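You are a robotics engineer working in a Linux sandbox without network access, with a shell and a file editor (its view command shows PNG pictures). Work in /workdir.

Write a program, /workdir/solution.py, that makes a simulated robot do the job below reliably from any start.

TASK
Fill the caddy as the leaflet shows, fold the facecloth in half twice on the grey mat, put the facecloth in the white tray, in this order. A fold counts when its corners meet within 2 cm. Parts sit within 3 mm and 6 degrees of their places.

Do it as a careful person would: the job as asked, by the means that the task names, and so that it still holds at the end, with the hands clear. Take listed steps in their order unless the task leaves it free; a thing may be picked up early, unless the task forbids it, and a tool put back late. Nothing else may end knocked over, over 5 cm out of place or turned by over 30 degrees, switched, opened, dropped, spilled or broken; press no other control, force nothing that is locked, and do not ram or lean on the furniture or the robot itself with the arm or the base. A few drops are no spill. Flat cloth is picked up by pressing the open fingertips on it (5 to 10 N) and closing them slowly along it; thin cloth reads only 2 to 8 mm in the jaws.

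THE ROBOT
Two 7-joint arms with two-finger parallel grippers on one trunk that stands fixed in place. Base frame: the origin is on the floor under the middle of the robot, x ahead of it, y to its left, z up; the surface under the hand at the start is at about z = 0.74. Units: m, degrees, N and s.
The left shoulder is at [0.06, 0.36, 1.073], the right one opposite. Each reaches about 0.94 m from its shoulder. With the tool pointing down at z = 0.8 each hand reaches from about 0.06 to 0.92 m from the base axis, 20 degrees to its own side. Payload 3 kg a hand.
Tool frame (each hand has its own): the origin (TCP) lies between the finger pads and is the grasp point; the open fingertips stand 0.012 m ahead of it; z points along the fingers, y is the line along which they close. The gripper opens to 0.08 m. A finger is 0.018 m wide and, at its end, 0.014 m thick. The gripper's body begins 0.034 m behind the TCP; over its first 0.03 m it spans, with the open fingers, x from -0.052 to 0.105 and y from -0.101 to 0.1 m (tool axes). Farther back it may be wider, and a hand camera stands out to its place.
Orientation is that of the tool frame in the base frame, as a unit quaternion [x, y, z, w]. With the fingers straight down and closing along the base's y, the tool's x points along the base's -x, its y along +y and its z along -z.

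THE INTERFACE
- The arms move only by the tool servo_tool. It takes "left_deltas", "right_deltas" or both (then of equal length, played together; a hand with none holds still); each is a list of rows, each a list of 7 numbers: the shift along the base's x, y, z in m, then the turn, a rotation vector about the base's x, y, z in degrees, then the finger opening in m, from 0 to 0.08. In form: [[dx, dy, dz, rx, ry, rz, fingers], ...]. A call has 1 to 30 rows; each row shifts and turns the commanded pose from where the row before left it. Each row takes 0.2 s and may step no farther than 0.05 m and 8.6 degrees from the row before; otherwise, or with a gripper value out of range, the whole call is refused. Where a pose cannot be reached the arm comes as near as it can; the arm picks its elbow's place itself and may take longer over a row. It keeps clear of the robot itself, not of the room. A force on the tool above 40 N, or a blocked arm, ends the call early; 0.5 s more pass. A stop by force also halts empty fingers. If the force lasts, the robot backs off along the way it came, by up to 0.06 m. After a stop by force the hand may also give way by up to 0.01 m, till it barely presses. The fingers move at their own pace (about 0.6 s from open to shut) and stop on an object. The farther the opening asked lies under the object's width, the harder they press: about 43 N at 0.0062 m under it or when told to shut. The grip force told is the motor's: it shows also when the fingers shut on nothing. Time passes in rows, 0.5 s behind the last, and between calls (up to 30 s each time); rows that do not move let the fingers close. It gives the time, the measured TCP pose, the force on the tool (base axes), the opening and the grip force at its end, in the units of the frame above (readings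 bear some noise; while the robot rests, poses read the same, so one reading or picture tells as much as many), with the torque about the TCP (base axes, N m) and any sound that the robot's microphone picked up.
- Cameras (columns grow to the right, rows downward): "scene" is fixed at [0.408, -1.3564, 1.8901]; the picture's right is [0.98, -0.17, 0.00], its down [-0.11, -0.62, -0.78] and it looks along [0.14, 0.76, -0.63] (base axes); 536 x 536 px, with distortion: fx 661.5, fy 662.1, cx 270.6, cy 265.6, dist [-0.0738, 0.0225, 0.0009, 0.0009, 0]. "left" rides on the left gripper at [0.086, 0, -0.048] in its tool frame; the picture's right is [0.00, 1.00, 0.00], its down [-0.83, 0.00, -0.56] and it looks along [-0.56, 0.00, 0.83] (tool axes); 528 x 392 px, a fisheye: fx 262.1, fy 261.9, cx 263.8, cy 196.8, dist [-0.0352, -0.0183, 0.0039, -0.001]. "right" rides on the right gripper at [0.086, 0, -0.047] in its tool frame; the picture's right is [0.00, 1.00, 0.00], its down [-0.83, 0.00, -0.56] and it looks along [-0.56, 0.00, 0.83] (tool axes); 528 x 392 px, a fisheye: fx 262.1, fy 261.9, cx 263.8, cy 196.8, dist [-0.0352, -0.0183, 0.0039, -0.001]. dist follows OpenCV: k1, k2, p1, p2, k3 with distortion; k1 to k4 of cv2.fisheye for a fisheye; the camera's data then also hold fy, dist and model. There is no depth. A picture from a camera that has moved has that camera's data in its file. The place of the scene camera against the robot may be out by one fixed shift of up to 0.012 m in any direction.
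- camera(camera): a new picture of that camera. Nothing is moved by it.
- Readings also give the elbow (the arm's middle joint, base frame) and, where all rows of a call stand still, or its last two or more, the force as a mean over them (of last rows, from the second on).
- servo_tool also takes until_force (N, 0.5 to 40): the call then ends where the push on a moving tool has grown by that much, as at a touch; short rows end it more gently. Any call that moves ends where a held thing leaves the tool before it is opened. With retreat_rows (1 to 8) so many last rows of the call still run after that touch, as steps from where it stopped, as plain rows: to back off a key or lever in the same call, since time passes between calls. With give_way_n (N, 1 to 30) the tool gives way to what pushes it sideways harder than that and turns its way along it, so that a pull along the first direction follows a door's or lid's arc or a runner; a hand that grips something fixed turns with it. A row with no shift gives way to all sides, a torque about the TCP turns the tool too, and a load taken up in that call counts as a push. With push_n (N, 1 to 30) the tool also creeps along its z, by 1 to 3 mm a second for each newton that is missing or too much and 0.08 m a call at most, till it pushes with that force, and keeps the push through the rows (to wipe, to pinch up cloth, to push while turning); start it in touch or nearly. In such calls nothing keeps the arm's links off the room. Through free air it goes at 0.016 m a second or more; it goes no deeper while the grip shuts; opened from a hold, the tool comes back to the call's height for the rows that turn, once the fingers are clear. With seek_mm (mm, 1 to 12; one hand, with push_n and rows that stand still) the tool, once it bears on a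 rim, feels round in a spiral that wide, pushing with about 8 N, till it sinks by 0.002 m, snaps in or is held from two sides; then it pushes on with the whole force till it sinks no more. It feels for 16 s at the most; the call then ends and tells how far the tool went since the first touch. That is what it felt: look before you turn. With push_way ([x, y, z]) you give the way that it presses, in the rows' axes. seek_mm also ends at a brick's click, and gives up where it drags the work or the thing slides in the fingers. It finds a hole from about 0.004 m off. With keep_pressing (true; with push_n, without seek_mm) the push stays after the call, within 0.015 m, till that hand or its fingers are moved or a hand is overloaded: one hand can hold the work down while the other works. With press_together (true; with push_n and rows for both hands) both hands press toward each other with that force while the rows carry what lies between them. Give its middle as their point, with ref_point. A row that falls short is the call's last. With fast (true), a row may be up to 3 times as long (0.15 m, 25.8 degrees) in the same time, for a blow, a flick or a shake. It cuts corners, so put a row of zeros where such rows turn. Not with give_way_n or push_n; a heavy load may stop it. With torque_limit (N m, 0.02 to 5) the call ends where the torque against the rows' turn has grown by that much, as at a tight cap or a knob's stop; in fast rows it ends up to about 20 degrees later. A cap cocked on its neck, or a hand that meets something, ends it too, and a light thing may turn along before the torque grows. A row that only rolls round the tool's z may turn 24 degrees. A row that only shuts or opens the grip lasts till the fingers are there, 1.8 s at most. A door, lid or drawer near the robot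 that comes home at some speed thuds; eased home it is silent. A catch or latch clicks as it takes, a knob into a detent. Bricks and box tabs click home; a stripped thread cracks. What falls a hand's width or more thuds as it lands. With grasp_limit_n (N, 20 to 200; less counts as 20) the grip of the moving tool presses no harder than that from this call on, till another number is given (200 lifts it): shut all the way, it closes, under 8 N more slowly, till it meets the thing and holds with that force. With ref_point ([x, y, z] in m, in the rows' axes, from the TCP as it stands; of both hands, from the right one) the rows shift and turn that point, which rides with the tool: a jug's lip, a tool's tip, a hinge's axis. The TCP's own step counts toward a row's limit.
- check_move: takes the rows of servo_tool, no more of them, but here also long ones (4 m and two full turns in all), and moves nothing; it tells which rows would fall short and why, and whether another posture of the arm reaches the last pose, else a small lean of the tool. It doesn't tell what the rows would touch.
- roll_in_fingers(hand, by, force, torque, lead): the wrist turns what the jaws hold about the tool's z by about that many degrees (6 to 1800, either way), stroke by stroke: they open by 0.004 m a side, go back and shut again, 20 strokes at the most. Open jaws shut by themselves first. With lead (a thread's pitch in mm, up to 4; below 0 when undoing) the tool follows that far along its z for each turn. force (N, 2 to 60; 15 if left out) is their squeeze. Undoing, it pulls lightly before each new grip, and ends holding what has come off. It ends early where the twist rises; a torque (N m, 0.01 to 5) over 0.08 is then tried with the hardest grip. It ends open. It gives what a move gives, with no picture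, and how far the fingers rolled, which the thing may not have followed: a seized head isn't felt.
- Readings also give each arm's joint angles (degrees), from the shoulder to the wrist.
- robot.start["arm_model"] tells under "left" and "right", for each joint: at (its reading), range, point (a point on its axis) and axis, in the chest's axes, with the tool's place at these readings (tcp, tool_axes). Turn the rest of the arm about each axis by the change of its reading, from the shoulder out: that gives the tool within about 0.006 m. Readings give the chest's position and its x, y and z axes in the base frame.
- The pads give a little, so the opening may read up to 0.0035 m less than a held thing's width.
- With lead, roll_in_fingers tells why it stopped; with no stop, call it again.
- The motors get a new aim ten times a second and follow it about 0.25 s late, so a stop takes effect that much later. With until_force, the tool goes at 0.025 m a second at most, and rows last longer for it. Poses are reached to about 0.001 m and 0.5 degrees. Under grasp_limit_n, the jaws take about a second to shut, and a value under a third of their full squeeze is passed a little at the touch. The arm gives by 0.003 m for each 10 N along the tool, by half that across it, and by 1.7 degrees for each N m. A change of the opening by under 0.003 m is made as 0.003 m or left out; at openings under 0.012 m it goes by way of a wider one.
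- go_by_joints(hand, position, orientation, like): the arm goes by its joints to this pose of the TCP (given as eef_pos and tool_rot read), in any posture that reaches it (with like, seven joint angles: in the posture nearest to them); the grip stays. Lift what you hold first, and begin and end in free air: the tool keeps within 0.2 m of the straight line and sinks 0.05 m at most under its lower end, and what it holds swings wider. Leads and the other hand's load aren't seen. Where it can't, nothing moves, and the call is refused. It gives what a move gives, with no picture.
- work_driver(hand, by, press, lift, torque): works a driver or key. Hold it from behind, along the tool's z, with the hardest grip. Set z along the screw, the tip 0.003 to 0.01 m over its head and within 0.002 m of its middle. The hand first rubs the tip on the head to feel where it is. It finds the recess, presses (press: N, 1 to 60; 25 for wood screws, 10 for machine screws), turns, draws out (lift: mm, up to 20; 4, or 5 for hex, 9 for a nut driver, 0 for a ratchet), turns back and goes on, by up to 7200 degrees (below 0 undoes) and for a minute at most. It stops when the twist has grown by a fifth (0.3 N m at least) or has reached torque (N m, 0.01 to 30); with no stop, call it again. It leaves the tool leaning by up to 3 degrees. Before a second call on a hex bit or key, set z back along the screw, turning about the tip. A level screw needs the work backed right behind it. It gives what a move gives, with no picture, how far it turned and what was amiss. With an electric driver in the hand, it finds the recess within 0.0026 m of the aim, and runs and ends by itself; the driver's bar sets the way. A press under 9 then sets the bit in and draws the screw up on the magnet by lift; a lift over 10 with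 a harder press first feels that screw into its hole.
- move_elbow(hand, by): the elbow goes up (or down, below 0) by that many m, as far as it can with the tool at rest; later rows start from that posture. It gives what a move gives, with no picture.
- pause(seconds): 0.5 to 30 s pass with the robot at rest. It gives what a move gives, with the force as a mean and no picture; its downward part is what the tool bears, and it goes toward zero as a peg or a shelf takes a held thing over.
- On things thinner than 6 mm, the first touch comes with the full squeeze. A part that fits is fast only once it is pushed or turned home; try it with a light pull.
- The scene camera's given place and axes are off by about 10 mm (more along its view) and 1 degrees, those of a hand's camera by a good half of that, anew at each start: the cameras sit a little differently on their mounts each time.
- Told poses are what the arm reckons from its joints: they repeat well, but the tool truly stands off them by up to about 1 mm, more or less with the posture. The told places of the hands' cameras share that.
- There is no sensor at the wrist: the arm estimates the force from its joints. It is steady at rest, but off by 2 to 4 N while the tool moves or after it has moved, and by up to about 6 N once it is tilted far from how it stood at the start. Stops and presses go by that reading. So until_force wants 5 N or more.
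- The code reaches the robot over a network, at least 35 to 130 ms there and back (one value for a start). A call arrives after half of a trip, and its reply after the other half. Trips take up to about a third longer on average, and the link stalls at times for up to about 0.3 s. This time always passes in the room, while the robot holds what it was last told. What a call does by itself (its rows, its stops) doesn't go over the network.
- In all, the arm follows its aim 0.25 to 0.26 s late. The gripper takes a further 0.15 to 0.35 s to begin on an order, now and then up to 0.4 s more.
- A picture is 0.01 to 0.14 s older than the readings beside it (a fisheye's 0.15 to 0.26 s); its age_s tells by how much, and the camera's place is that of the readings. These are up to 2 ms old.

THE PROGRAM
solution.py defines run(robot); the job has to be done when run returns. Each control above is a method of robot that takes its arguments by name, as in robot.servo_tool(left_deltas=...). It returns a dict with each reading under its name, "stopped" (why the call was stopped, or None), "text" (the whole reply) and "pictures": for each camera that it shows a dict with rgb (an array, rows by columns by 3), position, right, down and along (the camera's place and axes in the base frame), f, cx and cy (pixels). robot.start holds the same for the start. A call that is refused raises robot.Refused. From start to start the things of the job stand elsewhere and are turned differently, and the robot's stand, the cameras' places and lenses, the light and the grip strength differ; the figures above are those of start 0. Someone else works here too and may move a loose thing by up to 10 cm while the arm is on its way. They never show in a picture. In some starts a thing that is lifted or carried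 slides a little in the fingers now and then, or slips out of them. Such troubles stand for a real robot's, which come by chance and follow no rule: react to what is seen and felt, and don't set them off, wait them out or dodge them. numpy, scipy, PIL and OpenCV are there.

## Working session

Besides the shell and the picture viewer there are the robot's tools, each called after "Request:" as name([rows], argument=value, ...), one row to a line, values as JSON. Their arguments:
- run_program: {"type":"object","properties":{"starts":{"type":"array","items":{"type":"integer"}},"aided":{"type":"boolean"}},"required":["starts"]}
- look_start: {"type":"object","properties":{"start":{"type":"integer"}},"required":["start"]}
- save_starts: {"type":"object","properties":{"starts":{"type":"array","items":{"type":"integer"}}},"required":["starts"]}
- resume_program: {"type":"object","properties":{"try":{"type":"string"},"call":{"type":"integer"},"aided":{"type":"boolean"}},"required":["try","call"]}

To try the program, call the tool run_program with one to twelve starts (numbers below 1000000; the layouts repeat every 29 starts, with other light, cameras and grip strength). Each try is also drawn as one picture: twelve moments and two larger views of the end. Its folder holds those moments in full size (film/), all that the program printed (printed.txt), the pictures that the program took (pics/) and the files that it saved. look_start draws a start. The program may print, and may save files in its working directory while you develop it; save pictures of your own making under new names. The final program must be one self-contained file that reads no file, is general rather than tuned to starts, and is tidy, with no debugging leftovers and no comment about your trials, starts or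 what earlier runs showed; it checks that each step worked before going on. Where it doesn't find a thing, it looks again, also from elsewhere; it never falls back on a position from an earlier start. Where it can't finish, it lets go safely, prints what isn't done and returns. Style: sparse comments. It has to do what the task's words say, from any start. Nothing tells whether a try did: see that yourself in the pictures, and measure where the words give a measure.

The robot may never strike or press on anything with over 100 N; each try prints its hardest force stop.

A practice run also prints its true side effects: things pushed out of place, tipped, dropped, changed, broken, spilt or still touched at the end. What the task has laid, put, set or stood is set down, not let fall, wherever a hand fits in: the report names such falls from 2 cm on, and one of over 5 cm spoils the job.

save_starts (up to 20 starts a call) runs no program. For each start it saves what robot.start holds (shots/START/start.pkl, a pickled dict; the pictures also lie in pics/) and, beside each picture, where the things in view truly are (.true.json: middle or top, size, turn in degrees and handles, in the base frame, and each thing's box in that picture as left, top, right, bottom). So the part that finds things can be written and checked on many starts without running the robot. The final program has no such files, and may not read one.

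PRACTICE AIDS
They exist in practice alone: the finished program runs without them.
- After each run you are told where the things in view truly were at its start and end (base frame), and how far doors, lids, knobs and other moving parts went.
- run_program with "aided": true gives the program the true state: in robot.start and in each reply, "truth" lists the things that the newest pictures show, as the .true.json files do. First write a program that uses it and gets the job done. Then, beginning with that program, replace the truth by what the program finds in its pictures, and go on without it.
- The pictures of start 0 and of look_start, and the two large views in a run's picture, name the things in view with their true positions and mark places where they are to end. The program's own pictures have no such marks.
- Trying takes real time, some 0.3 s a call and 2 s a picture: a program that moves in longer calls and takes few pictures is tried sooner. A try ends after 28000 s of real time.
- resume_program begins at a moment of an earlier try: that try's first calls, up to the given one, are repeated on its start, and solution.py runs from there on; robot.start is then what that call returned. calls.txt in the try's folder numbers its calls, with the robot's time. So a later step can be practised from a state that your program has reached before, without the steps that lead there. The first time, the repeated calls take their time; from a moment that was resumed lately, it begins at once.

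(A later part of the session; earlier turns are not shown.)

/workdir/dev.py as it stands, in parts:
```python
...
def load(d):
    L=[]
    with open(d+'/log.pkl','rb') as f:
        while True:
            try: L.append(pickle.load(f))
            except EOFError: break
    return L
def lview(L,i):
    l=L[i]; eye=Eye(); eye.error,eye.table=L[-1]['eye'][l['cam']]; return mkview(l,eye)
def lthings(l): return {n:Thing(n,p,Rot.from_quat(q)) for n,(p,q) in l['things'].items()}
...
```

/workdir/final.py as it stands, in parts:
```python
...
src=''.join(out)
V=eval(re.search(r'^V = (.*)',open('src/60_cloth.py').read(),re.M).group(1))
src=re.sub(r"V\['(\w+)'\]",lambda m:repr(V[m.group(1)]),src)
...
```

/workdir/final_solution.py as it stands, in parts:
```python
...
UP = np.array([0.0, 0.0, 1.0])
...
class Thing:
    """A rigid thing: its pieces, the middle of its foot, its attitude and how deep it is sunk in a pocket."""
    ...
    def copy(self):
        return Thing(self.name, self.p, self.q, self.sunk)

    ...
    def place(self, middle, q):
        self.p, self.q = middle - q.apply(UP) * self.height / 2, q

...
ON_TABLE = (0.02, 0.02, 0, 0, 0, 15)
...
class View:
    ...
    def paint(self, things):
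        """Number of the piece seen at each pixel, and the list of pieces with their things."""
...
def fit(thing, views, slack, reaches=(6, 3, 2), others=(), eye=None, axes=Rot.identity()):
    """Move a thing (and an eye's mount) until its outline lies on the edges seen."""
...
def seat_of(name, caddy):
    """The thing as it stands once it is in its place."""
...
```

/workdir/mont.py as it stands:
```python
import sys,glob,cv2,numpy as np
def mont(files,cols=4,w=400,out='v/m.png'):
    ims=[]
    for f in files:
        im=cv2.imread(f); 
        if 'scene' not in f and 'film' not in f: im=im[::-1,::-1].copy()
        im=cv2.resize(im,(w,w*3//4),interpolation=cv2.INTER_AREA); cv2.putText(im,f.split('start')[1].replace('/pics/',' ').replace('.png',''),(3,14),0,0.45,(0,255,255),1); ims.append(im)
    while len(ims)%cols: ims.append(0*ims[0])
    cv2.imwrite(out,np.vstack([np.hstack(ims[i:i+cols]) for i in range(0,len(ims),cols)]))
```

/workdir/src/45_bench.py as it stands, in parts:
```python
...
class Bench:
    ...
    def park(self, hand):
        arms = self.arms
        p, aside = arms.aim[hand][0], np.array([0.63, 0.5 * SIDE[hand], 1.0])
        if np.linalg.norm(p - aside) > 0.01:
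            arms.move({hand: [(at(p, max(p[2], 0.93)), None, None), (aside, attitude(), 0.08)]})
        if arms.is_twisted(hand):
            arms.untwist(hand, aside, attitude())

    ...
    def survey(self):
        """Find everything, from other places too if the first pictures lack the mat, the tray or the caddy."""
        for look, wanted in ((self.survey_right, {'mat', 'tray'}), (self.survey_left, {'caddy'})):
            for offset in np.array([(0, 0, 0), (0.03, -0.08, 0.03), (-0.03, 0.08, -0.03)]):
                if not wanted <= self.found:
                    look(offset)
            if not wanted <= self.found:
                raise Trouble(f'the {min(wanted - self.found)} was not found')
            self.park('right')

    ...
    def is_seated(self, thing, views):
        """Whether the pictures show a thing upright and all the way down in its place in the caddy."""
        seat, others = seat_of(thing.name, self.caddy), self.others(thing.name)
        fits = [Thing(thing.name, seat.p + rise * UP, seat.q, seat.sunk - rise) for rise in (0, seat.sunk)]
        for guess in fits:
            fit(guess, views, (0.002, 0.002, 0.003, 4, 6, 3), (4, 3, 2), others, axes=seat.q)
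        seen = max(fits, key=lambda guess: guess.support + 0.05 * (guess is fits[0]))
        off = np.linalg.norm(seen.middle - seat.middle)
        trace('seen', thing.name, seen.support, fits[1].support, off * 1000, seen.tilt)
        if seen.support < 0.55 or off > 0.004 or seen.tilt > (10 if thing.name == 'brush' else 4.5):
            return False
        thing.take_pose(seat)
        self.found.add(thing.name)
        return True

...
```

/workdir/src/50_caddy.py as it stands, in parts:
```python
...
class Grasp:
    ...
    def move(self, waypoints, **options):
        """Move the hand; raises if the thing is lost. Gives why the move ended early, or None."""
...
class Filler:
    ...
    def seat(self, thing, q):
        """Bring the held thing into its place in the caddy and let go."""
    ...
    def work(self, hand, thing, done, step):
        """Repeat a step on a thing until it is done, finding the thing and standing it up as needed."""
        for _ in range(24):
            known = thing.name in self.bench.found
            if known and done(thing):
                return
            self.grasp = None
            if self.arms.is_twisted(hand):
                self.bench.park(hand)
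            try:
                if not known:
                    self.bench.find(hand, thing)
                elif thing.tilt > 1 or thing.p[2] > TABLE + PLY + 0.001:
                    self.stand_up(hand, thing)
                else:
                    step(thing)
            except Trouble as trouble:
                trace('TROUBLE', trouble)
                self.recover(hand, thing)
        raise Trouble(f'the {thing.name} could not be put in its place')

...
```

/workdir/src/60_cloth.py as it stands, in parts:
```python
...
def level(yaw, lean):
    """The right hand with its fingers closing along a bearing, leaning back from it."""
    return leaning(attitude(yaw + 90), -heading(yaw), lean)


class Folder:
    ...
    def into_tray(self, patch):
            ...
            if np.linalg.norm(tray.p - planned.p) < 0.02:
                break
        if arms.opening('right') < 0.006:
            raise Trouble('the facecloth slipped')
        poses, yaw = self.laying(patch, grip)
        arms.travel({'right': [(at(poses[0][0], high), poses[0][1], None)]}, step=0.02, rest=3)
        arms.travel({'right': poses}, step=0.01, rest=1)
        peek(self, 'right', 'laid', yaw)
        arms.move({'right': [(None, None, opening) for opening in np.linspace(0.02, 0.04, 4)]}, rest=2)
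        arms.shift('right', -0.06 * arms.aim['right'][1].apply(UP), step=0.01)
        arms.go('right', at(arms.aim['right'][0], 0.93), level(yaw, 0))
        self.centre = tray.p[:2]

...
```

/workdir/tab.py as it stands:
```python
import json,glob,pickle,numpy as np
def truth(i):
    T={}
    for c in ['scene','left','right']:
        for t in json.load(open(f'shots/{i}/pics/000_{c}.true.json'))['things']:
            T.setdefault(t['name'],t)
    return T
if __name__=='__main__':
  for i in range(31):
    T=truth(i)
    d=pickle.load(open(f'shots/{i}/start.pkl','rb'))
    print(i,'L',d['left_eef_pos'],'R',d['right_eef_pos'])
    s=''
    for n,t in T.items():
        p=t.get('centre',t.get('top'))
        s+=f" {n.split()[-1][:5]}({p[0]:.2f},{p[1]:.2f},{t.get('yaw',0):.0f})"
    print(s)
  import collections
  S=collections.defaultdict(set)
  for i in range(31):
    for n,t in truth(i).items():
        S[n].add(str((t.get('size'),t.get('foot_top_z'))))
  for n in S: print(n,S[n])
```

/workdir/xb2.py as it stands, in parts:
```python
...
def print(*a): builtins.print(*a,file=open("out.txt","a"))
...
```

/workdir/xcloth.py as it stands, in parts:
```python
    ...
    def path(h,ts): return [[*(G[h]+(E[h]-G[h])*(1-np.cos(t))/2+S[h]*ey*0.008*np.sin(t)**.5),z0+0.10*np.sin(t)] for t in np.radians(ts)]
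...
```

View /workdir/v/b.png

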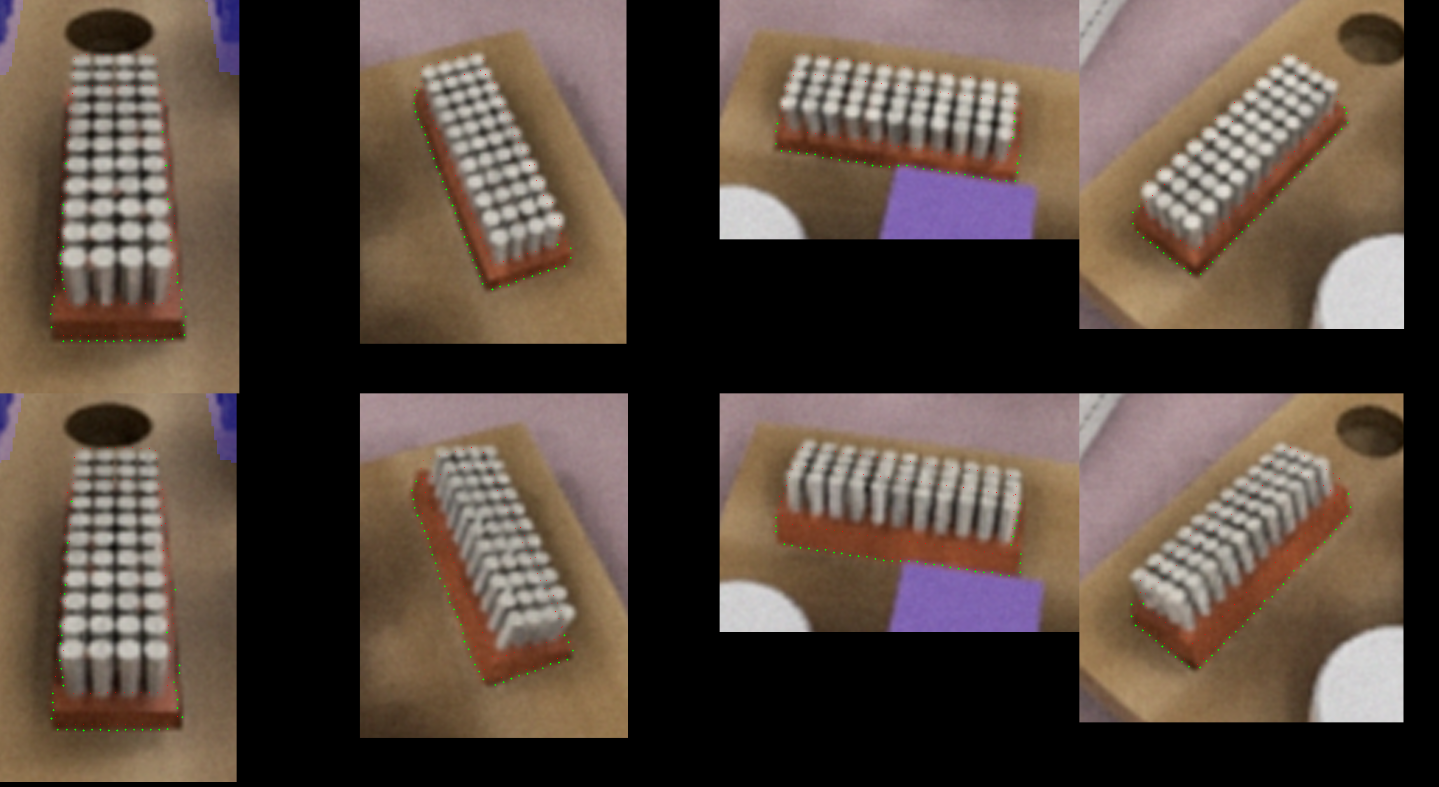

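```bash
cd /workdir; grep -H "seen " runs/0[89]*/out.txt runs/1*/out.txt | awk '{lim=($3=="brush")?10:4.5; if ($4<0.55||$6>4||$7>lim) print}' | cut -c1-120 | head -40; echo; grep -h "seen " runs/0[89]*/out.txt runs/1*/out.txt | awk '{n[$3]++; if($6<4&&$6>m[$3])m[$3]=$6; if($6<4&&$7>t[$3])t[$3]=$7; if(!(($3) in s)||$4<s[$3])s[$3]=$4} END{for(k in n)print k,n[k],m[k],t[k],s[k]}'
python3 - <<'E'
import pickle,glob,numpy as np
P=[]
for f in glob.glob('shots/*/start.pkl'):
    s=pickle.load(open(f,'rb')); P.append(s['left_eef_pos']+s['right_eef_pos'])
P=np.array(P); print(len(P),P.min(0),P.max(0), (P[:,1]-P[:,4]).min())
E
```

```text
runs/092_start298/out.txt:140.4 seen tub 0.651 0.597 4.146 0.46
runs/092_start298/out.txt:140.4 TROUBLE the tub is not seen in its place
runs/092_start304/out.txt:252.2 seen brush 0.875 0.905 6.129 20.752
runs/092_start304/out.txt:252.2 TROUBLE the brush is not seen in its place
runs/098_start2001/out.txt:242.9 seen brush 0.968 0.792 6.466 1.091
runs/098_start2001/out.txt:242.9 TROUBLE the brush is not seen in its place
runs/098_start2009/out.txt:151.0 seen block 0.813 0.813 14.453 0.659
runs/098_start2009/out.txt:151.0 TROUBLE the block is not seen in its place
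runs/112_start4009/out.txt:337.8 seen brush 0.933 0.783 4.454 1.332
runs/112_start4009/out.txt:337.8 TROUBLE the brush is not seen in its place
runs/112_start4009/out.txt:350.1 seen brush 0.931 0.89 1.357 11.826
runs/112_start4009/out.txt:706.3 seen brush 0.891 0.891 5.373 1.021
runs/112_start4009/out.txt:706.3 TROUBLE the brush is not seen in its place
runs/112_start4009/out.txt:718.7 seen brush 0.922 0.879 2.002 11.058

jar 33 1.717 1.359 0.725
dropper 31 2.017 1.284 0.885
tub 34 2.085 3.0 0.651
block 34 2.205 1.851 0.752
lid 32 1.557 1.111 0.836
the 6   block
bowl 31 3.629 3.065 0.782
brush 37 2.695 11.826 0.809
bottle 33 1.584 1.062 0.907
31 [ 0.311   0.1593  0.9868  0.4527 -0.351   0.9837] [ 0.6167  0.696   1.0876  0.6791 -0.0979  1.0826] 0.382
```

```bash
cd /workdir; for p in "092_start298 tub" "092_start304 brush" "098_start2001 brush" "098_start2009 block"; do set -- $p; echo == $p; grep -B4 -A7 "TROUBLE the $2 is not seen" runs/$1/out.txt | cut -c1-170; ls runs/$1 | tr '\n' ' '; done
```

```text
== 092_start298 tub
131.6 measure tub 0.952 [ 1.2 -0.1  0. ]
136.7 down tub 0 [ 0.7  0.  -0.2] -11.525
140.4   pic 23 call 77 put_in tub
140.4 seen tub 0.651 0.597 4.146 0.46
140.4 TROUBLE the tub is not seen in its place
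144.1   pic 24 call 79 find tub
147.1   pic 25 call 81 find tub
150.1   pic 26 call 83 find tub
150.1 seen tub 0.897 0.553 0.622 0.601
150.1 plan block (0.072, 0.025, 0, 0) 0.041 0.003
156.7   pic 27 call 86 take block
156.7 there block 0.982 0.982 [-0.   1.2  0. ]
calls.txt film film.png log.pkl out.txt pics printed.txt solution.py == 092_start304 brush
248.4   call 126 seat l [0.7785, 0.0974, 0.7839] F[-1.3, -1.0, 0.0] op0.0181 g35.1 stopped in row 2 (left hand): it sank and bears again, or is
248.4 seek brush [-2.9  2.8 -0. ]
252.2   pic 29 call 129 put_in brush
252.2 seen brush 0.875 0.905 6.129 20.752
252.2 TROUBLE the brush is not seen in its place
258.2   pic 30 call 131 find brush
261.3   pic 31 call 133 find brush
264.4   pic 32 call 135 find brush
264.4 seen brush 0.949 0.929 1.418 6.286
264.4 plan dropper (0.055, 0.015, 0, 0) 0.045 0.017
269.4   pic 33 call 138 take dropper
269.4 there dropper 0.914 0.914 [0.1 0.  0. ]
calls.txt film film.png log.pkl out.txt pics printed.txt solution.py == 098_start2001 brush
234.2 measure brush 0.806 [-0.  -0.3  0. ]
238.8 down brush 0 [ 0.5 -0.3  0.1] 0.13
242.9   pic 29 call 127 put_in brush
242.9 seen brush 0.968 0.792 6.466 1.091
242.9 TROUBLE the brush is not seen in its place
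245.7   pic 30 call 129 find brush
248.8   pic 31 call 131 find brush
251.9   pic 32 call 133 find brush
251.9 seen brush 0.962 0.922 1.727 3.579
251.9 plan dropper (0.055, 0.015, 0, 0) 0.034 0.017
257.9   pic 33 call 136 take dropper
257.9 there dropper 0.917 0.933 [ 0.4 -0.   0. ]
calls.txt film film.png log.pkl out.txt pics printed.txt solution.py == 098_start2009 block
142.1 measure block 0.276 [-0. -0.  0.]
147.5 down block 0 [ 0.1  0.7 -0.5] 0.032
151.0   pic 22 call 83 put_in block
151.0 seen block 0.813 0.813 14.453 0.659
151.0 TROUBLE the block is not seen in its place
153.9   pic 23 call 85 find block
156.9   pic 24 call 87 find block
159.8   pic 25 call 89 find block
159.8 seen block 0.85 0.629 0.923 0.658
163.1 plan lid (0.029, 0.013, 0, 0) 0.019 0.024
167.7   pic 26 call 93 take lid
167.7 there lid 0.943 0.912 [ 0.2 -0.   0. ]
calls.txt film film.png log.pkl out.txt pics printed.txt solution.py 
```

```bash
cd /workdir; cat > t112.py <<'E'
from dev import *
import os
from multiprocessing import Pool
def setup(L,idx):
    l=L[idx[-1]]; vs=[lview(L,i) for i in idx]; T=lthings(L[idx[0]]); cad=T['caddy']
    for n in ('bottle','jar','tub','block','lid'):
        if n in T: T[n]=seat_of(n,cad)
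    T.pop('brush',None); T.pop('mat')
    fit(cad,vs,ON_TABLE,(6,3,2),[t for n,t in T.items() if n!='caddy'])
    return vs,seat_of('brush',cad),list(T.values())
def chk(vs,seat,others,roll):
    fits = [Thing('brush', seat.p + rise * UP, seat.q, seat.sunk - rise) for rise in (0, seat.sunk)]
    for g in fits: fit(g, vs, (0.002, 0.002, 0.003, roll, 6, 3), (4, 3, 2), others, axes=seat.q)
    seen = max(fits, key=lambda guess: guess.support + 0.05 * (guess is fits[0]))
    return '%.2f %.2f off %.1f tilt %.1f'%(fits[0].support,fits[1].support,np.linalg.norm(seen.middle-seat.middle)*1e3,seen.tilt)
def tuft(vs,seat,others):
    out=[]
    for v in vs:
        r=[]
        for roll in (-17,-8,0,8,17):
            t=seat.copy(); t.place(seat.middle+abs(roll)/17*0.003*UP,seat.q*Rot.from_euler('x',roll,degrees=True))
            c,p=v.paint([t,*others]); m=np.array([pc is not None and pc.surface=='tufts' for _,pc in p])[c]&(v.clear>0)
            r.append(v.share['tufts'][m].mean())
        out.append(r)
    return np.mean(out,0)
def job(d):
    try: L=load(d)
    except Exception: return []
    out=[]
    for i,l in enumerate(L):
        if l['thing']!='brush' or 'caddy' not in l['things']: continue
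        if l['tag']=='put_in': idx=[i]
        elif l['tag']=='find' and L[i-1]['tag']!='find' and l['st']['left_eef_pos'][0]>0.7: idx=[i,i+1,i+2]
        else: continue
        t=[t for t in l.get('truth') or [] if t['name']=='scrubbing brush']
        a=setup(L,idx)
        out.append(f"{d} {idx} {(t[0]['centre'][2],t[0]['tilt']) if t else ''} | {chk(*a,4)} | {chk(*a,0)} | {tuft(*a)}")
    return out
ds=[d for d in sorted(glob.glob('runs/09[2-9]*')+glob.glob('runs/1*')) if os.path.exists(d+'/log.pkl') and 'seen brush' in open(d+'/out.txt').read()]
for o in Pool(4).map(job,ds):
    for x in o: print(x)
E
nproc; time python3 t112.py
```

```text
2
runs/092_start290 [29] (0.77, 0) | 0.92 0.94 off 1.8 tilt 6.8 | 0.91 0.84 off 1.0 tilt 0.8 | [0.58 0.62 0.68 0.67 0.63]
runs/092_start291 [43] (0.77, 0) | 0.98 0.87 off 1.1 tilt 0.2 | 0.98 0.85 off 1.1 tilt 0.1 | [0.62 0.61 0.58 0.56 0.53]
runs/092_start292 [29] (0.77, 0) | 0.81 0.80 off 1.5 tilt 2.0 | 0.86 0.71 off 2.3 tilt 4.1 | [0.58 0.62 0.65 0.61 0.58]
runs/092_start296 [29] (0.77, 0) | 0.95 0.89 off 1.6 tilt 9.6 | 0.89 0.89 off 0.9 tilt 1.9 | [0.57 0.61 0.67 0.67 0.62]
runs/092_start298 [42] (0.77, 0) | 0.96 0.85 off 1.1 tilt 0.3 | 0.98 0.83 off 1.1 tilt 0.3 | [0.56 0.55 0.53 0.51 0.5 ]
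runs/092_start300 [35] (0.77, 0) | 0.98 0.94 off 1.1 tilt 0.2 | 0.98 0.92 off 1.1 tilt 0.2 | [0.62 0.61 0.59 0.57 0.55]
runs/092_start302 [29] (0.77, 0) | 0.98 0.96 off 1.4 tilt 0.3 | 0.96 0.98 off 1.5 tilt 0.2 | [0.61 0.6  0.58 0.56 0.55]
runs/092_start304 [29] (0.77, 0) | 0.74 0.90 off 2.0 tilt 4.8 | 0.79 0.86 off 0.8 tilt 6.4 | [0.59 0.63 0.65 0.6  0.56]
runs/092_start304 [30, 31, 32] (0.77, 0) | 0.95 0.93 off 1.4 tilt 6.3 | 0.92 0.91 off 0.9 tilt 0.7 | [0.67 0.67 0.68 0.68 0.68]
runs/092_start313 [33] (0.77, 0) | 0.96 0.93 off 1.4 tilt 0.1 | 0.98 0.96 off 1.4 tilt 0.1 | [0.64 0.63 0.61 0.59 0.57]
runs/092_start339 [33] (0.77, 0) | 0.97 0.84 off 2.5 tilt 4.5 | 0.96 0.90 off 2.3 tilt 5.7 | [0.52 0.56 0.6  0.57 0.53]
runs/094_start1002 [40] (0.77, 0) | 1.00 0.90 off 1.2 tilt 0.5 | 0.98 0.90 off 1.2 tilt 0.5 | [0.5  0.47 0.45 0.43 0.42]
runs/095_start1002 [64] (0.77, 0) | 1.00 0.92 off 1.2 tilt 0.2 | 1.00 0.89 off 1.2 tilt 0.1 | [0.49 0.46 0.44 0.42 0.42]
runs/098_start2001 [29] (0.77, 0) | 0.96 0.97 off 2.6 tilt 10.3 | 0.97 0.88 off 2.7 tilt 8.4 | [0.66 0.71 0.77 0.75 0.71]
runs/098_start2001 [30, 31, 32] (0.77, 0) | 0.96 0.92 off 1.7 tilt 3.6 | 0.97 0.94 off 1.5 tilt 0.1 | [0.73 0.73 0.73 0.72 0.73]
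runs/098_start2003 [29] (0.77, 0) | 0.82 0.64 off 1.4 tilt 1.6 | 0.85 0.84 off 1.7 tilt 1.8 | [0.57 0.61 0.63 0.6  0.56]
runs/098_start2004 [34] (0.77, 0) | 0.91 0.88 off 1.3 tilt 0.3 | 0.89 0.83 off 1.3 tilt 0.3 | [0.61 0.6  0.58 0.56 0.55]
runs/098_start2005 [29] (0.77, 0) | 1.00 0.92 off 1.2 tilt 0.1 | 1.00 0.88 off 1.2 tilt 0.0 | [0.57 0.57 0.55 0.53 0.52]
runs/098_start2006 [34] (0.77, 0) | 1.00 0.90 off 1.3 tilt 0.1 | 1.00 0.86 off 1.3 tilt 0.1 | [0.54 0.54 0.53 0.51 0.5 ]
runs/098_start2007 [33] (0.77, 0) | 0.65 0.76 off 2.6 tilt 7.4 | 0.50 0.82 off 2.2 tilt 1.7 | [0.49 0.53 0.58 0.56 0.52]
runs/098_start2008 [29] (0.77, 0) | 0.90 0.98 off 6.8 tilt 2.0 | 0.98 0.98 off 8.0 tilt 0.1 | [0.58 0.62 0.68 0.66 0.63]
runs/098_start2009 [32] (0.77, 0) | 1.00 0.89 off 1.3 tilt 0.3 | 1.00 0.90 off 1.3 tilt 0.3 | [0.57 0.55 0.53 0.52 0.51]
runs/098_start2010 [29] (0.77, 0) | 0.89 0.62 off 1.8 tilt 6.1 | 0.92 0.85 off 1.7 tilt 8.6 | [0.59 0.64 0.69 0.66 0.62]
runs/098_start2011 [29] (0.77, 0) | 1.00 0.95 off 1.2 tilt 0.3 | 1.00 0.91 off 1.3 tilt 0.4 | [0.6  0.59 0.58 0.56 0.55]
runs/098_start2012 [34] (0.77, 0) | 1.00 0.91 off 1.5 tilt 0.2 | 1.00 0.91 off 1.5 tilt 0.1 | [0.59 0.59 0.58 0.56 0.54]
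runs/112_start4003 [29] (0.77, 0) | 0.98 0.90 off 1.2 tilt 0.5 | 0.98 0.88 off 1.2 tilt 0.1 | [0.58 0.57 0.56 0.52 0.5 ]
runs/112_start4009 [39] (0.77, 0) | 0.95 0.79 off 5.1 tilt 0.7 | 0.91 0.73 off 3.0 tilt 5.4 | [0.59 0.62 0.66 0.64 0.6 ]
runs/112_start4009 [40, 41, 42] (0.77, 0) | 0.95 0.89 off 1.6 tilt 4.8 | 0.83 0.81 off 1.6 tilt 0.3 | [0.7  0.7  0.7  0.69 0.7 ]
runs/112_start4009 [53, 54, 55] (0.77, 0) | 0.95 0.91 off 2.0 tilt 8.7 | 0.82 0.85 off 1.2 tilt 1.1 | [0.7  0.69 0.69 0.68 0.68]
runs/112_start4009 [60, 61, 62] (0.773, 17) | 0.85 0.85 off 2.3 tilt 6.8 | 0.79 0.82 off 2.3 tilt 0.0 | [0.62 0.64 0.64 0.68 0.7 ]
runs/112_start4009 [67, 68, 69] (0.77, 0) | 0.98 0.93 off 1.9 tilt 9.3 | 0.84 0.81 off 1.6 tilt 0.3 | [0.7  0.7  0.69 0.69 0.69]
runs/112_start4009 [75] (0.77, 0) | 0.78 0.89 off 5.4 tilt 1.1 | 0.91 0.83 off 4.0 tilt 7.2 | [0.59 0.63 0.66 0.65 0.61]
runs/112_start4009 [76, 77, 78] (0.77, 0) | 0.92 0.89 off 2.0 tilt 10.5 | 0.80 0.86 off 3.6 tilt 0.6 | [0.68 0.68 0.68 0.67 0.68]
real	0m15.998s
user	0m20.033s
sys	0m5.374s
```

```bash
cd /workdir; python3 - <<'E'
import re
def sub(f,a,b):
    s=open(f).read(); assert s.count(a)==1,(f,a,s.count(a)); open(f,'w').write(s.replace(a,b))
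f='src/45_bench.py'
sub(f,'''lack the mat, the tray or the caddy."""
''','''lack the mat, the tray or the caddy."""
        self.park('left')
''')
sub(f,'''        for guess in fits:
            fit(guess, views, (0.002, 0.002, 0.003, 4, 6, 3), (4, 3, 2), others, axes=seat.q)
''','''        # The brush's tufts hide the edges that would show its roll; the pads have kept that level.
        roll, most = (0, 10) if thing.name == 'brush' else (4, 4.5)
        for guess in fits:
            fit(guess, views, (0.002, 0.002, 0.003, roll, 6, 3), (4, 3, 2), others, axes=seat.q)
''')
sub(f,"off > 0.004 or seen.tilt > (10 if thing.name == 'brush' else 4.5):","off > 0.0045 or seen.tilt > most:")
sub('src/50_caddy.py','for _ in range(24):','for _ in range(40):')
sub('src/60_cloth.py','''        arms.move({'right': [(None, None, opening) for opening in np.linspace(0.02, 0.04, 4)]}, rest=2)
''','''        # The hand rises as it opens, so that the lower finger stays clear of the tray.
        arms.move({'right': [(poses[-1][0] + (opening - 0.016) / 4 * UP, None, opening)
                             for opening in np.linspace(0.02, 0.04, 4)]}, rest=2)
''')
E
grep -h "%% laid" runs/1*/out.txt | tail -12 | cut -c1-200; cat sd.py | head -50
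```

```text
207.8 %% laid 2 [[-13, -22, 17], [-14, -17, 28], [-10, -18, 32], [-10, -27, 6]] 9.5 26.9 0.7 23
226.9 %% laid 2 [[-2, -33, -21], [-11, -20, -31], [-19, -37, 34], [17, -41, -38]] 11.4 31.8 2.0 25
207.0 %% laid 2 [[-30, -33, 12], [-23, -31, 26], [-7, -37, 19], [-13, -16, -20]] 10.3 35.0 -0.5 23
235.8 %% laid 2 [[-17, -30, 16], [-12, -26, 23], [-3, -31, 19], [-15, -29, 4]] 9.6 31.5 1.6 25
209.4 %% laid 2 [[-17, -30, 16], [-12, -18, 24], [-9, -12, 27], [-5, -36, 4]] 9.6 21.3 0.5 24
207.5 %% laid 2 [[-15, -34, 19], [-10, -26, 23], [-5, -25, 27], [-9, -36, 5]] 9.6 21.6 1.6 23
211.1 %% laid 2 [[-17, -35, 14], [-12, -30, 22], [-3, -34, 17], [-17, -25, -2]] 9.0 37.8 1.0 23
211.1 %% laid 2 [[-14, -32, 17], [-12, -23, 25], [2, -21, 21], [-17, -22, -3]] 9.3 29.6 -0.2 23
210.4 %% laid 2 [[-20, -32, -14], [-17, -38, 25], [-4, -40, 25], [-19, -32, -23]] 11.5 24.9 1.8 23
203.7 %% laid 2 [[-14, -29, 21], [-8, -25, 22], [-4, -24, 27], [-10, -34, 6]] 9.5 21.1 -1.4 23
247.0 %% laid 2 [[-15, -33, 17], [-13, -24, 21], [-8, -15, 29], [-6, -37, 2]] 8.7 42.7 3.6 25
444.9 %% laid 2 [[-9, -13, 187], [-2, -6, 196], [6, 0, 189], [-14, -4, 175]] 9.9 22.5 1.6 45
import glob,sys,re,numpy as np
# corners in the frame of the stack: x from the open side to the first fold, y from the spine to the open end; relative to the bottom corner c3
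for r in sys.argv[1:]:
  for d in sorted(glob.glob(f'runs/{int(r):03d}_*'),key=lambda d:int(d.split('start')[1])):
    o=d.split('start')[1]
    for l in open(d+'/out.txt'):
        w=l.split()
        if len(w)<2: continue
        if w[1]=='VAR': o+=' '+w[2].replace(':0.',':.').replace('-0.','-.').strip('{}')
        if w[1]=='outline': P=np.array(eval(l[l.index('[['):l.index(']]')+2])); tray=l[l.index('IN')+3:].split(']')[0].strip('[ ').split() if ' IN ' in l else None
        if w[1]=='%%' and w[2] in ('over','clamp') :
            c=np.array(eval(l[l.index('[['):l.index(']]')+2]))
            if w[2]=="over": o+=" OV(%d,%d)"%(c[1][1]-c[2][1],c[2][0]-c[1][0])
            else: o+=' op%s'%w[-4]
        if w[1]=='##' and w[2]!='0':
            c=np.array(eval(l[l.index('[['):l.index(']]')+2]))
            if w[2]=='1': o+=' L%d,%d R%d,%d'%(*(c[0]-c[3]),*(c[1]-c[2]))
            else:
                k=np.argmin(np.linalg.norm(P-c.mean(0),axis=1)); e=P[k-1]-P[k]+P[k-2]-P[k-3]; a=np.arctan2(e[1],e[0])
                R=np.array([[np.cos(a),-np.sin(a)],[np.sin(a),np.cos(a)]]); m=np.round((c-c[3])@R).astype(int)
                o+=('\n    TRAY(%s)'%','.join(str(round(float(x))) for x in tray) if tray else '')+' =(%d,%d)(%d,%d)(%d,%d)M%.0f t%s'%(*m[0],*m[1],*m[2],max(np.linalg.norm(a-b) for a in c for b in c),w[-2][3:].ljust(2,'0'))
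        if (w[1]=='TROUBLE' and ('facecloth' in l or ' L' in o)) or 'Error' in l or 'Trouble:' in l or 'Refused' in l: o+=' !!'+l.strip()[-60:]
    print(o[-330:])
```

```bash
cd /workdir; python3 -c "from mkx2 import mk; mk({},full=True,base={})"; grep -c . solution.py
```

```text
1400
```

Request:
run_program(starts=[4009,4003,502,503,504,505,506,507], aided=true)

```text
start 4009: the program ran to its end; ended at 569 s after 281 calls; force stops 0; side effects: none; picture: runs/113_start4009/film.png
truly, at the start (base frame, m): manicure caddy middle [0.803, 0.163, 0.752], turned 81.0 degrees; hand mist bottle middle [0.731, 0.386, 0.783], turned -117.0 degrees; cotton pad jar middle [0.666, 0.211, 0.765], turned 91.0 degrees; buffer block middle [0.659, 0.341, 0.782], turned -15.0 degrees; hand balm tub middle [0.634, 0.101, 0.766], turned 119.0 degrees; finger bowl middle [0.569, 0.308, 0.757], turned 112.0 degrees; cuticle oil dropper middle [0.639, 0.275, 0.775], turned -141.0 degrees; scrubbing brush middle [0.569, 0.164, 0.752], turned -78.0 degrees; wooden jar lid middle [0.664, -0.465, 0.753], turned 122.0 degrees; facecloth middle [0.719, -0.202, 0.743], its own corners [[0.572, -0.046, 0.743], [0.573, -0.347, 0.743], [0.856, -0.352, 0.743], [0.856, -0.051, 0.744]], 100% lying open; grey mat top [0.695, -0.16, 0.74], turned -90.0 degrees; tray top [0.84, -0.488, 0.744], turned -106.0 degrees; white tray middle [0.84, -0.488, 0.755], turned -106.0 degrees
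truly, at the end (base frame, m): manicure caddy middle [0.787, 0.163, 0.752], turned 80.0 degrees; hand mist bottle middle [0.741, 0.084, 0.794], turned -142.0 degrees; cotton pad jar middle [0.753, 0.146, 0.777], turned 150.0 degrees; buffer block middle [0.763, 0.208, 0.79], turned 80.0 degrees; hand balm tub middle [0.771, 0.254, 0.778], turned 132.0 degrees; finger bowl middle [0.808, 0.083, 0.772], turned 1.0 degrees; cuticle oil dropper middle [0.821, 0.146, 0.787], turned -132.0 degrees; scrubbing brush middle [0.832, 0.217, 0.77], turned -100.0 degrees; wooden jar lid middle [0.754, 0.146, 0.808], turned 178.0 degrees; facecloth middle [0.838, -0.492, 0.756], its own corners [[0.737, -0.522, 0.752], [0.739, -0.512, 0.761], [0.753, -0.514, 0.765], [0.748, -0.519, 0.747]], 28% lying open; grey mat top [0.695, -0.16, 0.74], turned -90.0 degrees; tray top [0.84, -0.488, 0.744], turned -106.0 degrees; white tray middle [0.84, -0.488, 0.755], turned -106.0 degrees

start 4003: the program ran to its end; ended at 458 s after 227 calls; force stops 0; side effects: none; picture: runs/113_start4003/film.png
truly, at the start (base frame, m): manicure caddy middle [0.786, 0.289, 0.752], turned -92.0 degrees; hand mist bottle middle [0.78, 0.509, 0.783], turned 40.0 degrees; cotton pad jar middle [0.666, 0.262, 0.765], turned -81.0 degrees; buffer block middle [0.603, 0.486, 0.782], turned 55.0 degrees; hand balm tub middle [0.664, 0.162, 0.766], turned -11.0 degrees; finger bowl middle [0.611, 0.36, 0.757], turned -122.0 degrees; cuticle oil dropper middle [0.556, 0.249, 0.775], turned -162.0 degrees; scrubbing brush middle [0.592, 0.165, 0.752], turned 128.0 degrees; wooden jar lid middle [0.55, -0.371, 0.753], turned 26.0 degrees; facecloth middle [0.721, -0.085, 0.743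], its own corners [[0.601, 0.093, 0.743], [0.553, -0.205, 0.743], [0.832, -0.256, 0.743], [0.88, 0.041, 0.744]], 100% lying open; grey mat top [0.695, -0.06, 0.74], turned -90.0 degrees; tray top [0.704, -0.372, 0.744], turned -90.0 degrees; white tray middle [0.704, -0.372, 0.755], turned -90.0 degrees
truly, at the end (base frame, m): manicure caddy middle [0.786, 0.289, 0.752], turned -92.0 degrees; hand mist bottle middle [0.821, 0.374, 0.794], turned 23.0 degrees; cotton pad jar middle [0.817, 0.31, 0.777], turned -109.0 degrees; buffer block middle [0.816, 0.248, 0.79], turned -92.0 degrees; hand balm tub middle [0.815, 0.2, 0.778], turned 1.0 degrees; finger bowl middle [0.755, 0.365, 0.772], turned -162.0 degrees; cuticle oil dropper middle [0.751, 0.3, 0.787], turned -150.0 degrees; scrubbing brush middle [0.749, 0.229, 0.772], turned 88.0 degrees; wooden jar lid middle [0.818, 0.31, 0.808], turned 79.0 degrees; facecloth middle [0.692, -0.372, 0.756], its own corners [[0.61, -0.44, 0.753], [0.618, -0.44, 0.761], [0.632, -0.437, 0.764], [0.617, -0.432, 0.747]], 27% lying open; grey mat top [0.695, -0.06, 0.74], turned -90.0 degrees; tray top [0.704, -0.372, 0.744], turned -90.0 degrees; white tray middle [0.704, -0.372, 0.755], turned -90.0 degrees

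start 502: the program ran to its end; ended at 486 s after 244 calls; force stops 0; side effects: none; picture: runs/113_start502/film.png
truly, at the start (base frame, m): manicure caddy middle [0.823, 0.326, 0.752], turned 90.0 degrees; hand mist bottle middle [0.581, 0.398, 0.783], turned 177.0 degrees; cotton pad jar middle [0.674, 0.418, 0.765], turned -111.0 degrees; buffer block middle [0.714, 0.274, 0.782], turned 125.0 degrees; hand balm tub middle [0.787, 0.144, 0.766], turned -58.0 degrees; finger bowl middle [0.676, 0.145, 0.757], turned 105.0 degrees; cuticle oil dropper middle [0.591, 0.186, 0.775], turned -161.0 degrees; scrubbing brush middle [0.592, 0.309, 0.752], turned 111.0 degrees; wooden jar lid middle [0.555, -0.436, 0.753], turned -141.0 degrees; facecloth middle [0.734, -0.079, 0.743], its own corners [[0.598, 0.086, 0.743], [0.578, -0.214, 0.743], [0.861, -0.238, 0.743], [0.88, 0.062, 0.744]], 100% lying open; grey mat top [0.695, -0.06, 0.74], turned -90.0 degrees; tray top [0.739, -0.363, 0.744], turned -74.0 degrees; white tray middle [0.739, -0.363, 0.755], turned -74.0 degrees
truly, at the end (base frame, m): manicure caddy middle [0.809, 0.325, 0.752], turned 88.0 degrees; hand mist bottle middle [0.775, 0.241, 0.794], turned 164.0 degrees; cotton pad jar middle [0.778, 0.304, 0.777], turned -71.0 degrees; hand balm tub middle [0.78, 0.414, 0.778], turned -21.0 degrees; finger bowl middle [0.842, 0.249, 0.772], turned 89.0 degrees; cuticle oil dropper middle [0.845, 0.314, 0.787], turned -146.0 degrees; scrubbing brush middle [0.845, 0.387, 0.77], turned -91.0 degrees; wooden jar lid middle [0.778, 0.304, 0.808], turned -70.0 degrees; facecloth middle [0.739, -0.367, 0.756], its own corners [[0.674, -0.45, 0.753], [0.676, -0.445, 0.761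], [0.687, -0.442, 0.765], [0.68, -0.441, 0.747]], 27% lying open; grey mat top [0.695, -0.06, 0.74], turned -90.0 degrees; tray top [0.739, -0.363, 0.744], turned -74.0 degrees; white tray middle [0.739, -0.363, 0.755], turned -74.0 degrees

start 503: the program ran to its end; ended at 513 s after 246 calls; force stops 0; side effects: none; picture: runs/113_start503/film.png
truly, at the start (base frame, m): manicure caddy middle [0.785, 0.229, 0.752], turned -85.0 degrees; hand mist bottle middle [0.606, 0.334, 0.783], turned -144.0 degrees; cotton pad jar middle [0.549, 0.266, 0.765], turned -80.0 degrees; buffer block middle [0.609, 0.227, 0.782], turned -88.0 degrees; hand balm tub middle [0.667, 0.142, 0.766], turned 80.0 degrees; finger bowl middle [0.759, 0.414, 0.757], turned 171.0 degrees; cuticle oil dropper middle [0.65, 0.46, 0.775], turned 39.0 degrees; scrubbing brush middle [0.563, 0.15, 0.752], turned 119.0 degrees; wooden jar lid middle [0.576, -0.303, 0.753], turned 110.0 degrees; facecloth middle [0.73, -0.087, 0.743], its own corners [[0.598, 0.082, 0.743], [0.571, -0.218, 0.743], [0.852, -0.25, 0.743], [0.88, 0.05, 0.744]], 100% lying open; grey mat top [0.695, -0.06, 0.74], turned -90.0 degrees; tray top [0.761, -0.406, 0.744], turned -97.0 degrees; white tray middle [0.761, -0.406, 0.755], turned -97.0 degrees
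truly, at the end (base frame, m): manicure caddy middle [0.782, 0.228, 0.752], turned -86.0 degrees; hand mist bottle middle [0.808, 0.315, 0.794], turned -141.0 degrees; cotton pad jar middle [0.81, 0.252, 0.777], turned -40.0 degrees; buffer block middle [0.817, 0.19, 0.79], turned -176.0 degrees; hand balm tub middle [0.821, 0.142, 0.778], turned 80.0 degrees; finger bowl middle [0.743, 0.3, 0.772], turned 179.0 degrees; cuticle oil dropper middle [0.745, 0.235, 0.787], turned 35.0 degrees; scrubbing brush middle [0.753, 0.164, 0.77], turned 94.0 degrees; wooden jar lid middle [0.81, 0.251, 0.808], turned 176.0 degrees; facecloth middle [0.777, -0.417, 0.759], its own corners [[0.766, -0.502, 0.747], [0.71, -0.469, 0.747], [0.66, -0.451, 0.752], [0.792, -0.502, 0.747]], 32% lying open; grey mat top [0.695, -0.06, 0.74], turned -90.0 degrees; tray top [0.761, -0.406, 0.744], turned -97.0 degrees; white tray middle [0.761, -0.406, 0.755], turned -97.0 degrees
Stopped, as the facecloth does not lie neatly. Not done: the facecloth is not neatly in the tray.

start 504: the program ran to its end; ended at 504 s after 245 calls; force stops 0; side effects: none; picture: runs/113_start504/film.png
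truly, at the start (base frame, m): manicure caddy middle [0.785, 0.373, 0.752], turned -84.0 degrees; hand mist bottle middle [0.664, 0.511, 0.783], turned -67.0 degrees; cotton pad jar middle [0.522, 0.44, 0.765], turned -28.0 degrees; buffer block middle [0.609, 0.369, 0.782], turned -84.0 degrees; hand balm tub middle [0.644, 0.27, 0.766], turned 167.0 degrees; finger bowl middle [0.614, 0.595, 0.757], turned -14.0 degrees; cuticle oil dropper middle [0.668, 0.364, 0.775], turned 124.0 degrees; scrubbing brush middle [0.57, 0.289, 0.752], turned -123.0 degrees; wooden jar lid middle [0.558, -0.184, 0.753], turned 165.0 degrees; facecloth middle [0.722, 0.044, 0.743], its own corners [[0.586, 0.21, 0.743], [0.566, -0.091, 0.743], [0.848, -0.116, 0.743], [0.869, 0.185, 0.744]], 100% lying open; grey mat top [0.695, 0.04, 0.74], turned -90.0 degrees; tray top [0.811, -0.295, 0.744], turned -124.0 degrees
truly, at the end (base frame, m): manicure caddy middle [0.778, 0.368, 0.752], turned -86.0 degrees; hand mist bottle middle [0.804, 0.455, 0.794], turned -80.0 degrees; cotton pad jar middle [0.806, 0.392, 0.777], turned -87.0 degrees; buffer block middle [0.813, 0.33, 0.79], turned -175.0 degrees; hand balm tub middle [0.817, 0.282, 0.778], turned 67.0 degrees; finger bowl middle [0.739, 0.44, 0.772], turned -68.0 degrees; cuticle oil dropper middle [0.741, 0.375, 0.787], turned 129.0 degrees; scrubbing brush middle [0.748, 0.303, 0.77], turned -86.0 degrees; wooden jar lid middle [0.806, 0.392, 0.808], turned -142.0 degrees; facecloth middle [0.802, -0.297, 0.756], its own corners [[0.697, -0.307, 0.753], [0.702, -0.306, 0.761], [0.716, -0.313, 0.765], [0.707, -0.303, 0.747]], 28% lying open; grey mat top [0.695, 0.04, 0.74], turned -90.0 degrees; tray top [0.811,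 -0.295, 0.744], turned -124.0 degrees; white tray middle [0.811, -0.295, 0.755], turned -124.0 degrees

start 505: the program ran to its end; ended at 547 s after 285 calls; force stops 0; side effects: none; picture: runs/113_start505/film.png
truly, at the start (base frame, m): manicure caddy middle [0.796, 0.247, 0.752], turned -95.0 degrees; hand mist bottle middle [0.686, 0.359, 0.783], turned 83.0 degrees; cotton pad jar middle [0.774, 0.467, 0.765], turned 18.0 degrees; buffer block middle [0.619, 0.138, 0.782], turned 160.0 degrees; hand balm tub middle [0.618, 0.194, 0.766], turned 102.0 degrees; finger bowl middle [0.604, 0.384, 0.757], turned -26.0 degrees; cuticle oil dropper middle [0.554, 0.315, 0.775], turned 103.0 degrees; scrubbing brush middle [0.664, 0.299, 0.752], turned -173.0 degrees; wooden jar lid middle [0.581, -0.272, 0.753], turned -175.0 degrees; facecloth middle [0.708, -0.087, 0.743], its own corners [[0.548, 0.055, 0.743], [0.576, -0.244, 0.743], [0.858, -0.224, 0.743], [0.831, 0.075, 0.744]], 100% lying open; grey mat top [0.695, -0.06, 0.74], turned -90.0 degrees; tray top [0.782, -0.425, 0.744], turned -84.0 degrees
truly, at the end (base frame, m): manicure caddy middle [0.793, 0.246, 0.752], turned -96.0 degrees; hand mist bottle middle [0.834, 0.328, 0.794], turned 78.0 degrees; cotton pad jar middle [0.826, 0.266, 0.777], turned 47.0 degrees; buffer block middle [0.821, 0.203, 0.79], turned 84.0 degrees; hand balm tub middle [0.817, 0.156, 0.778], turned -152.0 degrees; finger bowl middle [0.767, 0.324, 0.772], turned -74.0 degrees; cuticle oil dropper middle [0.759, 0.26, 0.787], turned 104.0 degrees; scrubbing brush middle [0.753, 0.189, 0.77], turned 84.0 degrees; wooden jar lid middle [0.825, 0.265, 0.808], turned -127.0 degrees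; facecloth middle [0.783, -0.427, 0.756], its own corners [[0.702, -0.493, 0.753], [0.701, -0.486, 0.761], [0.712, -0.482, 0.766], [0.71, -0.487, 0.747]], 27% lying open; grey mat top [0.695, -0.06, 0.74], turned -90.0 degrees; tray top [0.782, -0.425, 0.744], turned -84.0 degrees; white tray middle [0.782, -0.425, 0.755], turned -84.0 degrees

start 506: the program ran to its end; ended at 534 s after 259 calls; force stops 0; side effects: none; picture: runs/113_start506/film.png
truly, at the start (base frame, m): manicure caddy middle [0.823, 0.269, 0.752], turned -90.0 degrees; hand mist bottle middle [0.559, 0.397, 0.783], turned 90.0 degrees; cotton pad jar middle [0.659, 0.272, 0.765], turned 93.0 degrees; buffer block middle [0.598, 0.265, 0.782], turned -128.0 degrees; hand balm tub middle [0.663, 0.484, 0.766], turned -68.0 degrees; finger bowl middle [0.628, 0.37, 0.757], turned 26.0 degrees; cuticle oil dropper middle [0.721, 0.142, 0.775], turned 175.0 degrees; scrubbing brush middle [0.595, 0.159, 0.752], turned -133.0 degrees; wooden jar lid middle [0.546, -0.328, 0.753], turned 177.0 degrees; facecloth middle [0.715, -0.109, 0.744], its own corners [[0.559, 0.037, 0.743], [0.584, -0.257, 0.766], [0.859, -0.252, 0.743], [0.842, 0.048, 0.744]], 100% lying open; grey mat top [0.695, -0.06, 0.74], turned -90.0 degrees; tray top [0.712, -0.355, 0.744], turned -100.0 degrees; white tray middle [0.712, -0.355, 0.755], turned -100.0 degrees
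truly, at the end (base frame, m): manicure caddy middle [0.825, 0.269, 0.752], turned -91.0 degrees; hand mist bottle middle [0.859, 0.354, 0.794], turned 81.0 degrees; cotton pad jar middle [0.855, 0.29, 0.777], turned 0.0 degrees; buffer block middle [0.856, 0.229, 0.79], turned -91.0 degrees; hand balm tub middle [0.855, 0.181, 0.778], turned -97.0 degrees; finger bowl middle [0.793, 0.344, 0.772], turned -12.0 degrees; cuticle oil dropper middle [0.789, 0.279, 0.787], turned -168.0 degrees; scrubbing brush middle [0.79, 0.208, 0.77], turned -91.0 degrees; wooden jar lid middle [0.855, 0.29, 0.808], turned -137.0 degrees; facecloth middle [0.713, -0.362, 0.758], its own corners [[0.621, -0.402, 0.753], [0.621, -0.398, 0.76], [0.635, -0.398, 0.764], [0.629, -0.394, 0.747]], 26% lying open; grey mat top [0.695, -0.06, 0.74], turned -90.0 degrees; tray top [0.712, -0.355, 0.744], turned -100.0 degrees; white tray middle [0.712, -0.355, 0.755], turned -100.0 degrees

start 507: the program ran to its end; ended at 474 s after 231 calls; force stops 0; side effects: none; picture: runs/113_start507/film.png
truly, at the start (base frame, m): manicure caddy middle [0.82, 0.175, 0.752], turned -93.0 degrees; hand mist bottle middle [0.655, 0.064, 0.783], turned -158.0 degrees; cotton pad jar middle [0.716, 0.367, 0.765], turned -76.0 degrees; buffer block middle [0.652, 0.151, 0.782], turned -165.0 degrees; hand balm tub middle [0.641, 0.231, 0.766], turned -68.0 degrees; finger bowl middle [0.56, 0.382, 0.757], turned -40.0 degrees; cuticle oil dropper middle [0.583, 0.189, 0.775], turned -34.0 degrees; scrubbing brush middle [0.574, 0.106, 0.752], turned -91.0 degrees; wooden jar lid middle [0.655, -0.453, 0.753], turned -117.0 degrees; facecloth middle [0.706, -0.186,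 0.743], its own corners [[0.537, -0.055, 0.743], [0.584, -0.352, 0.743], [0.865, -0.313, 0.743], [0.818, -0.016, 0.744]], 100% lying open; grey mat top [0.695, -0.16, 0.74], turned -90.0 degrees; tray top [0.832, -0.497, 0.744], turned -96.0 degrees
truly, at the end (base frame, m): manicure caddy middle [0.82, 0.175, 0.752], turned -93.0 degrees; hand mist bottle middle [0.856, 0.258, 0.794], turned -145.0 degrees; cotton pad jar middle [0.851, 0.195, 0.777], turned -38.0 degrees; buffer block middle [0.85, 0.133, 0.79], turned 177.0 degrees; hand balm tub middle [0.848, 0.085, 0.778], turned 11.0 degrees; finger bowl middle [0.79, 0.251, 0.772], turned -83.0 degrees; cuticle oil dropper middle [0.785, 0.187, 0.787], turned -16.0 degrees; scrubbing brush middle [0.783, 0.114, 0.77], turned -93.0 degrees; wooden jar lid middle [0.851, 0.195, 0.808], turned -56.0 degrees; facecloth middle [0.834, -0.496, 0.756], its own corners [[0.747, -0.548, 0.753], [0.743, -0.544, 0.761], [0.754, -0.545, 0.765], [0.754, -0.542, 0.747]], 28% lying open; grey mat top [0.695, -0.16, 0.74], turned -90.0 degrees; tray top [0.832, -0.497, 0.744], turned -96.0 degrees; white tray middle [0.832, -0.497, 0.755], turned -96.0 degrees
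```

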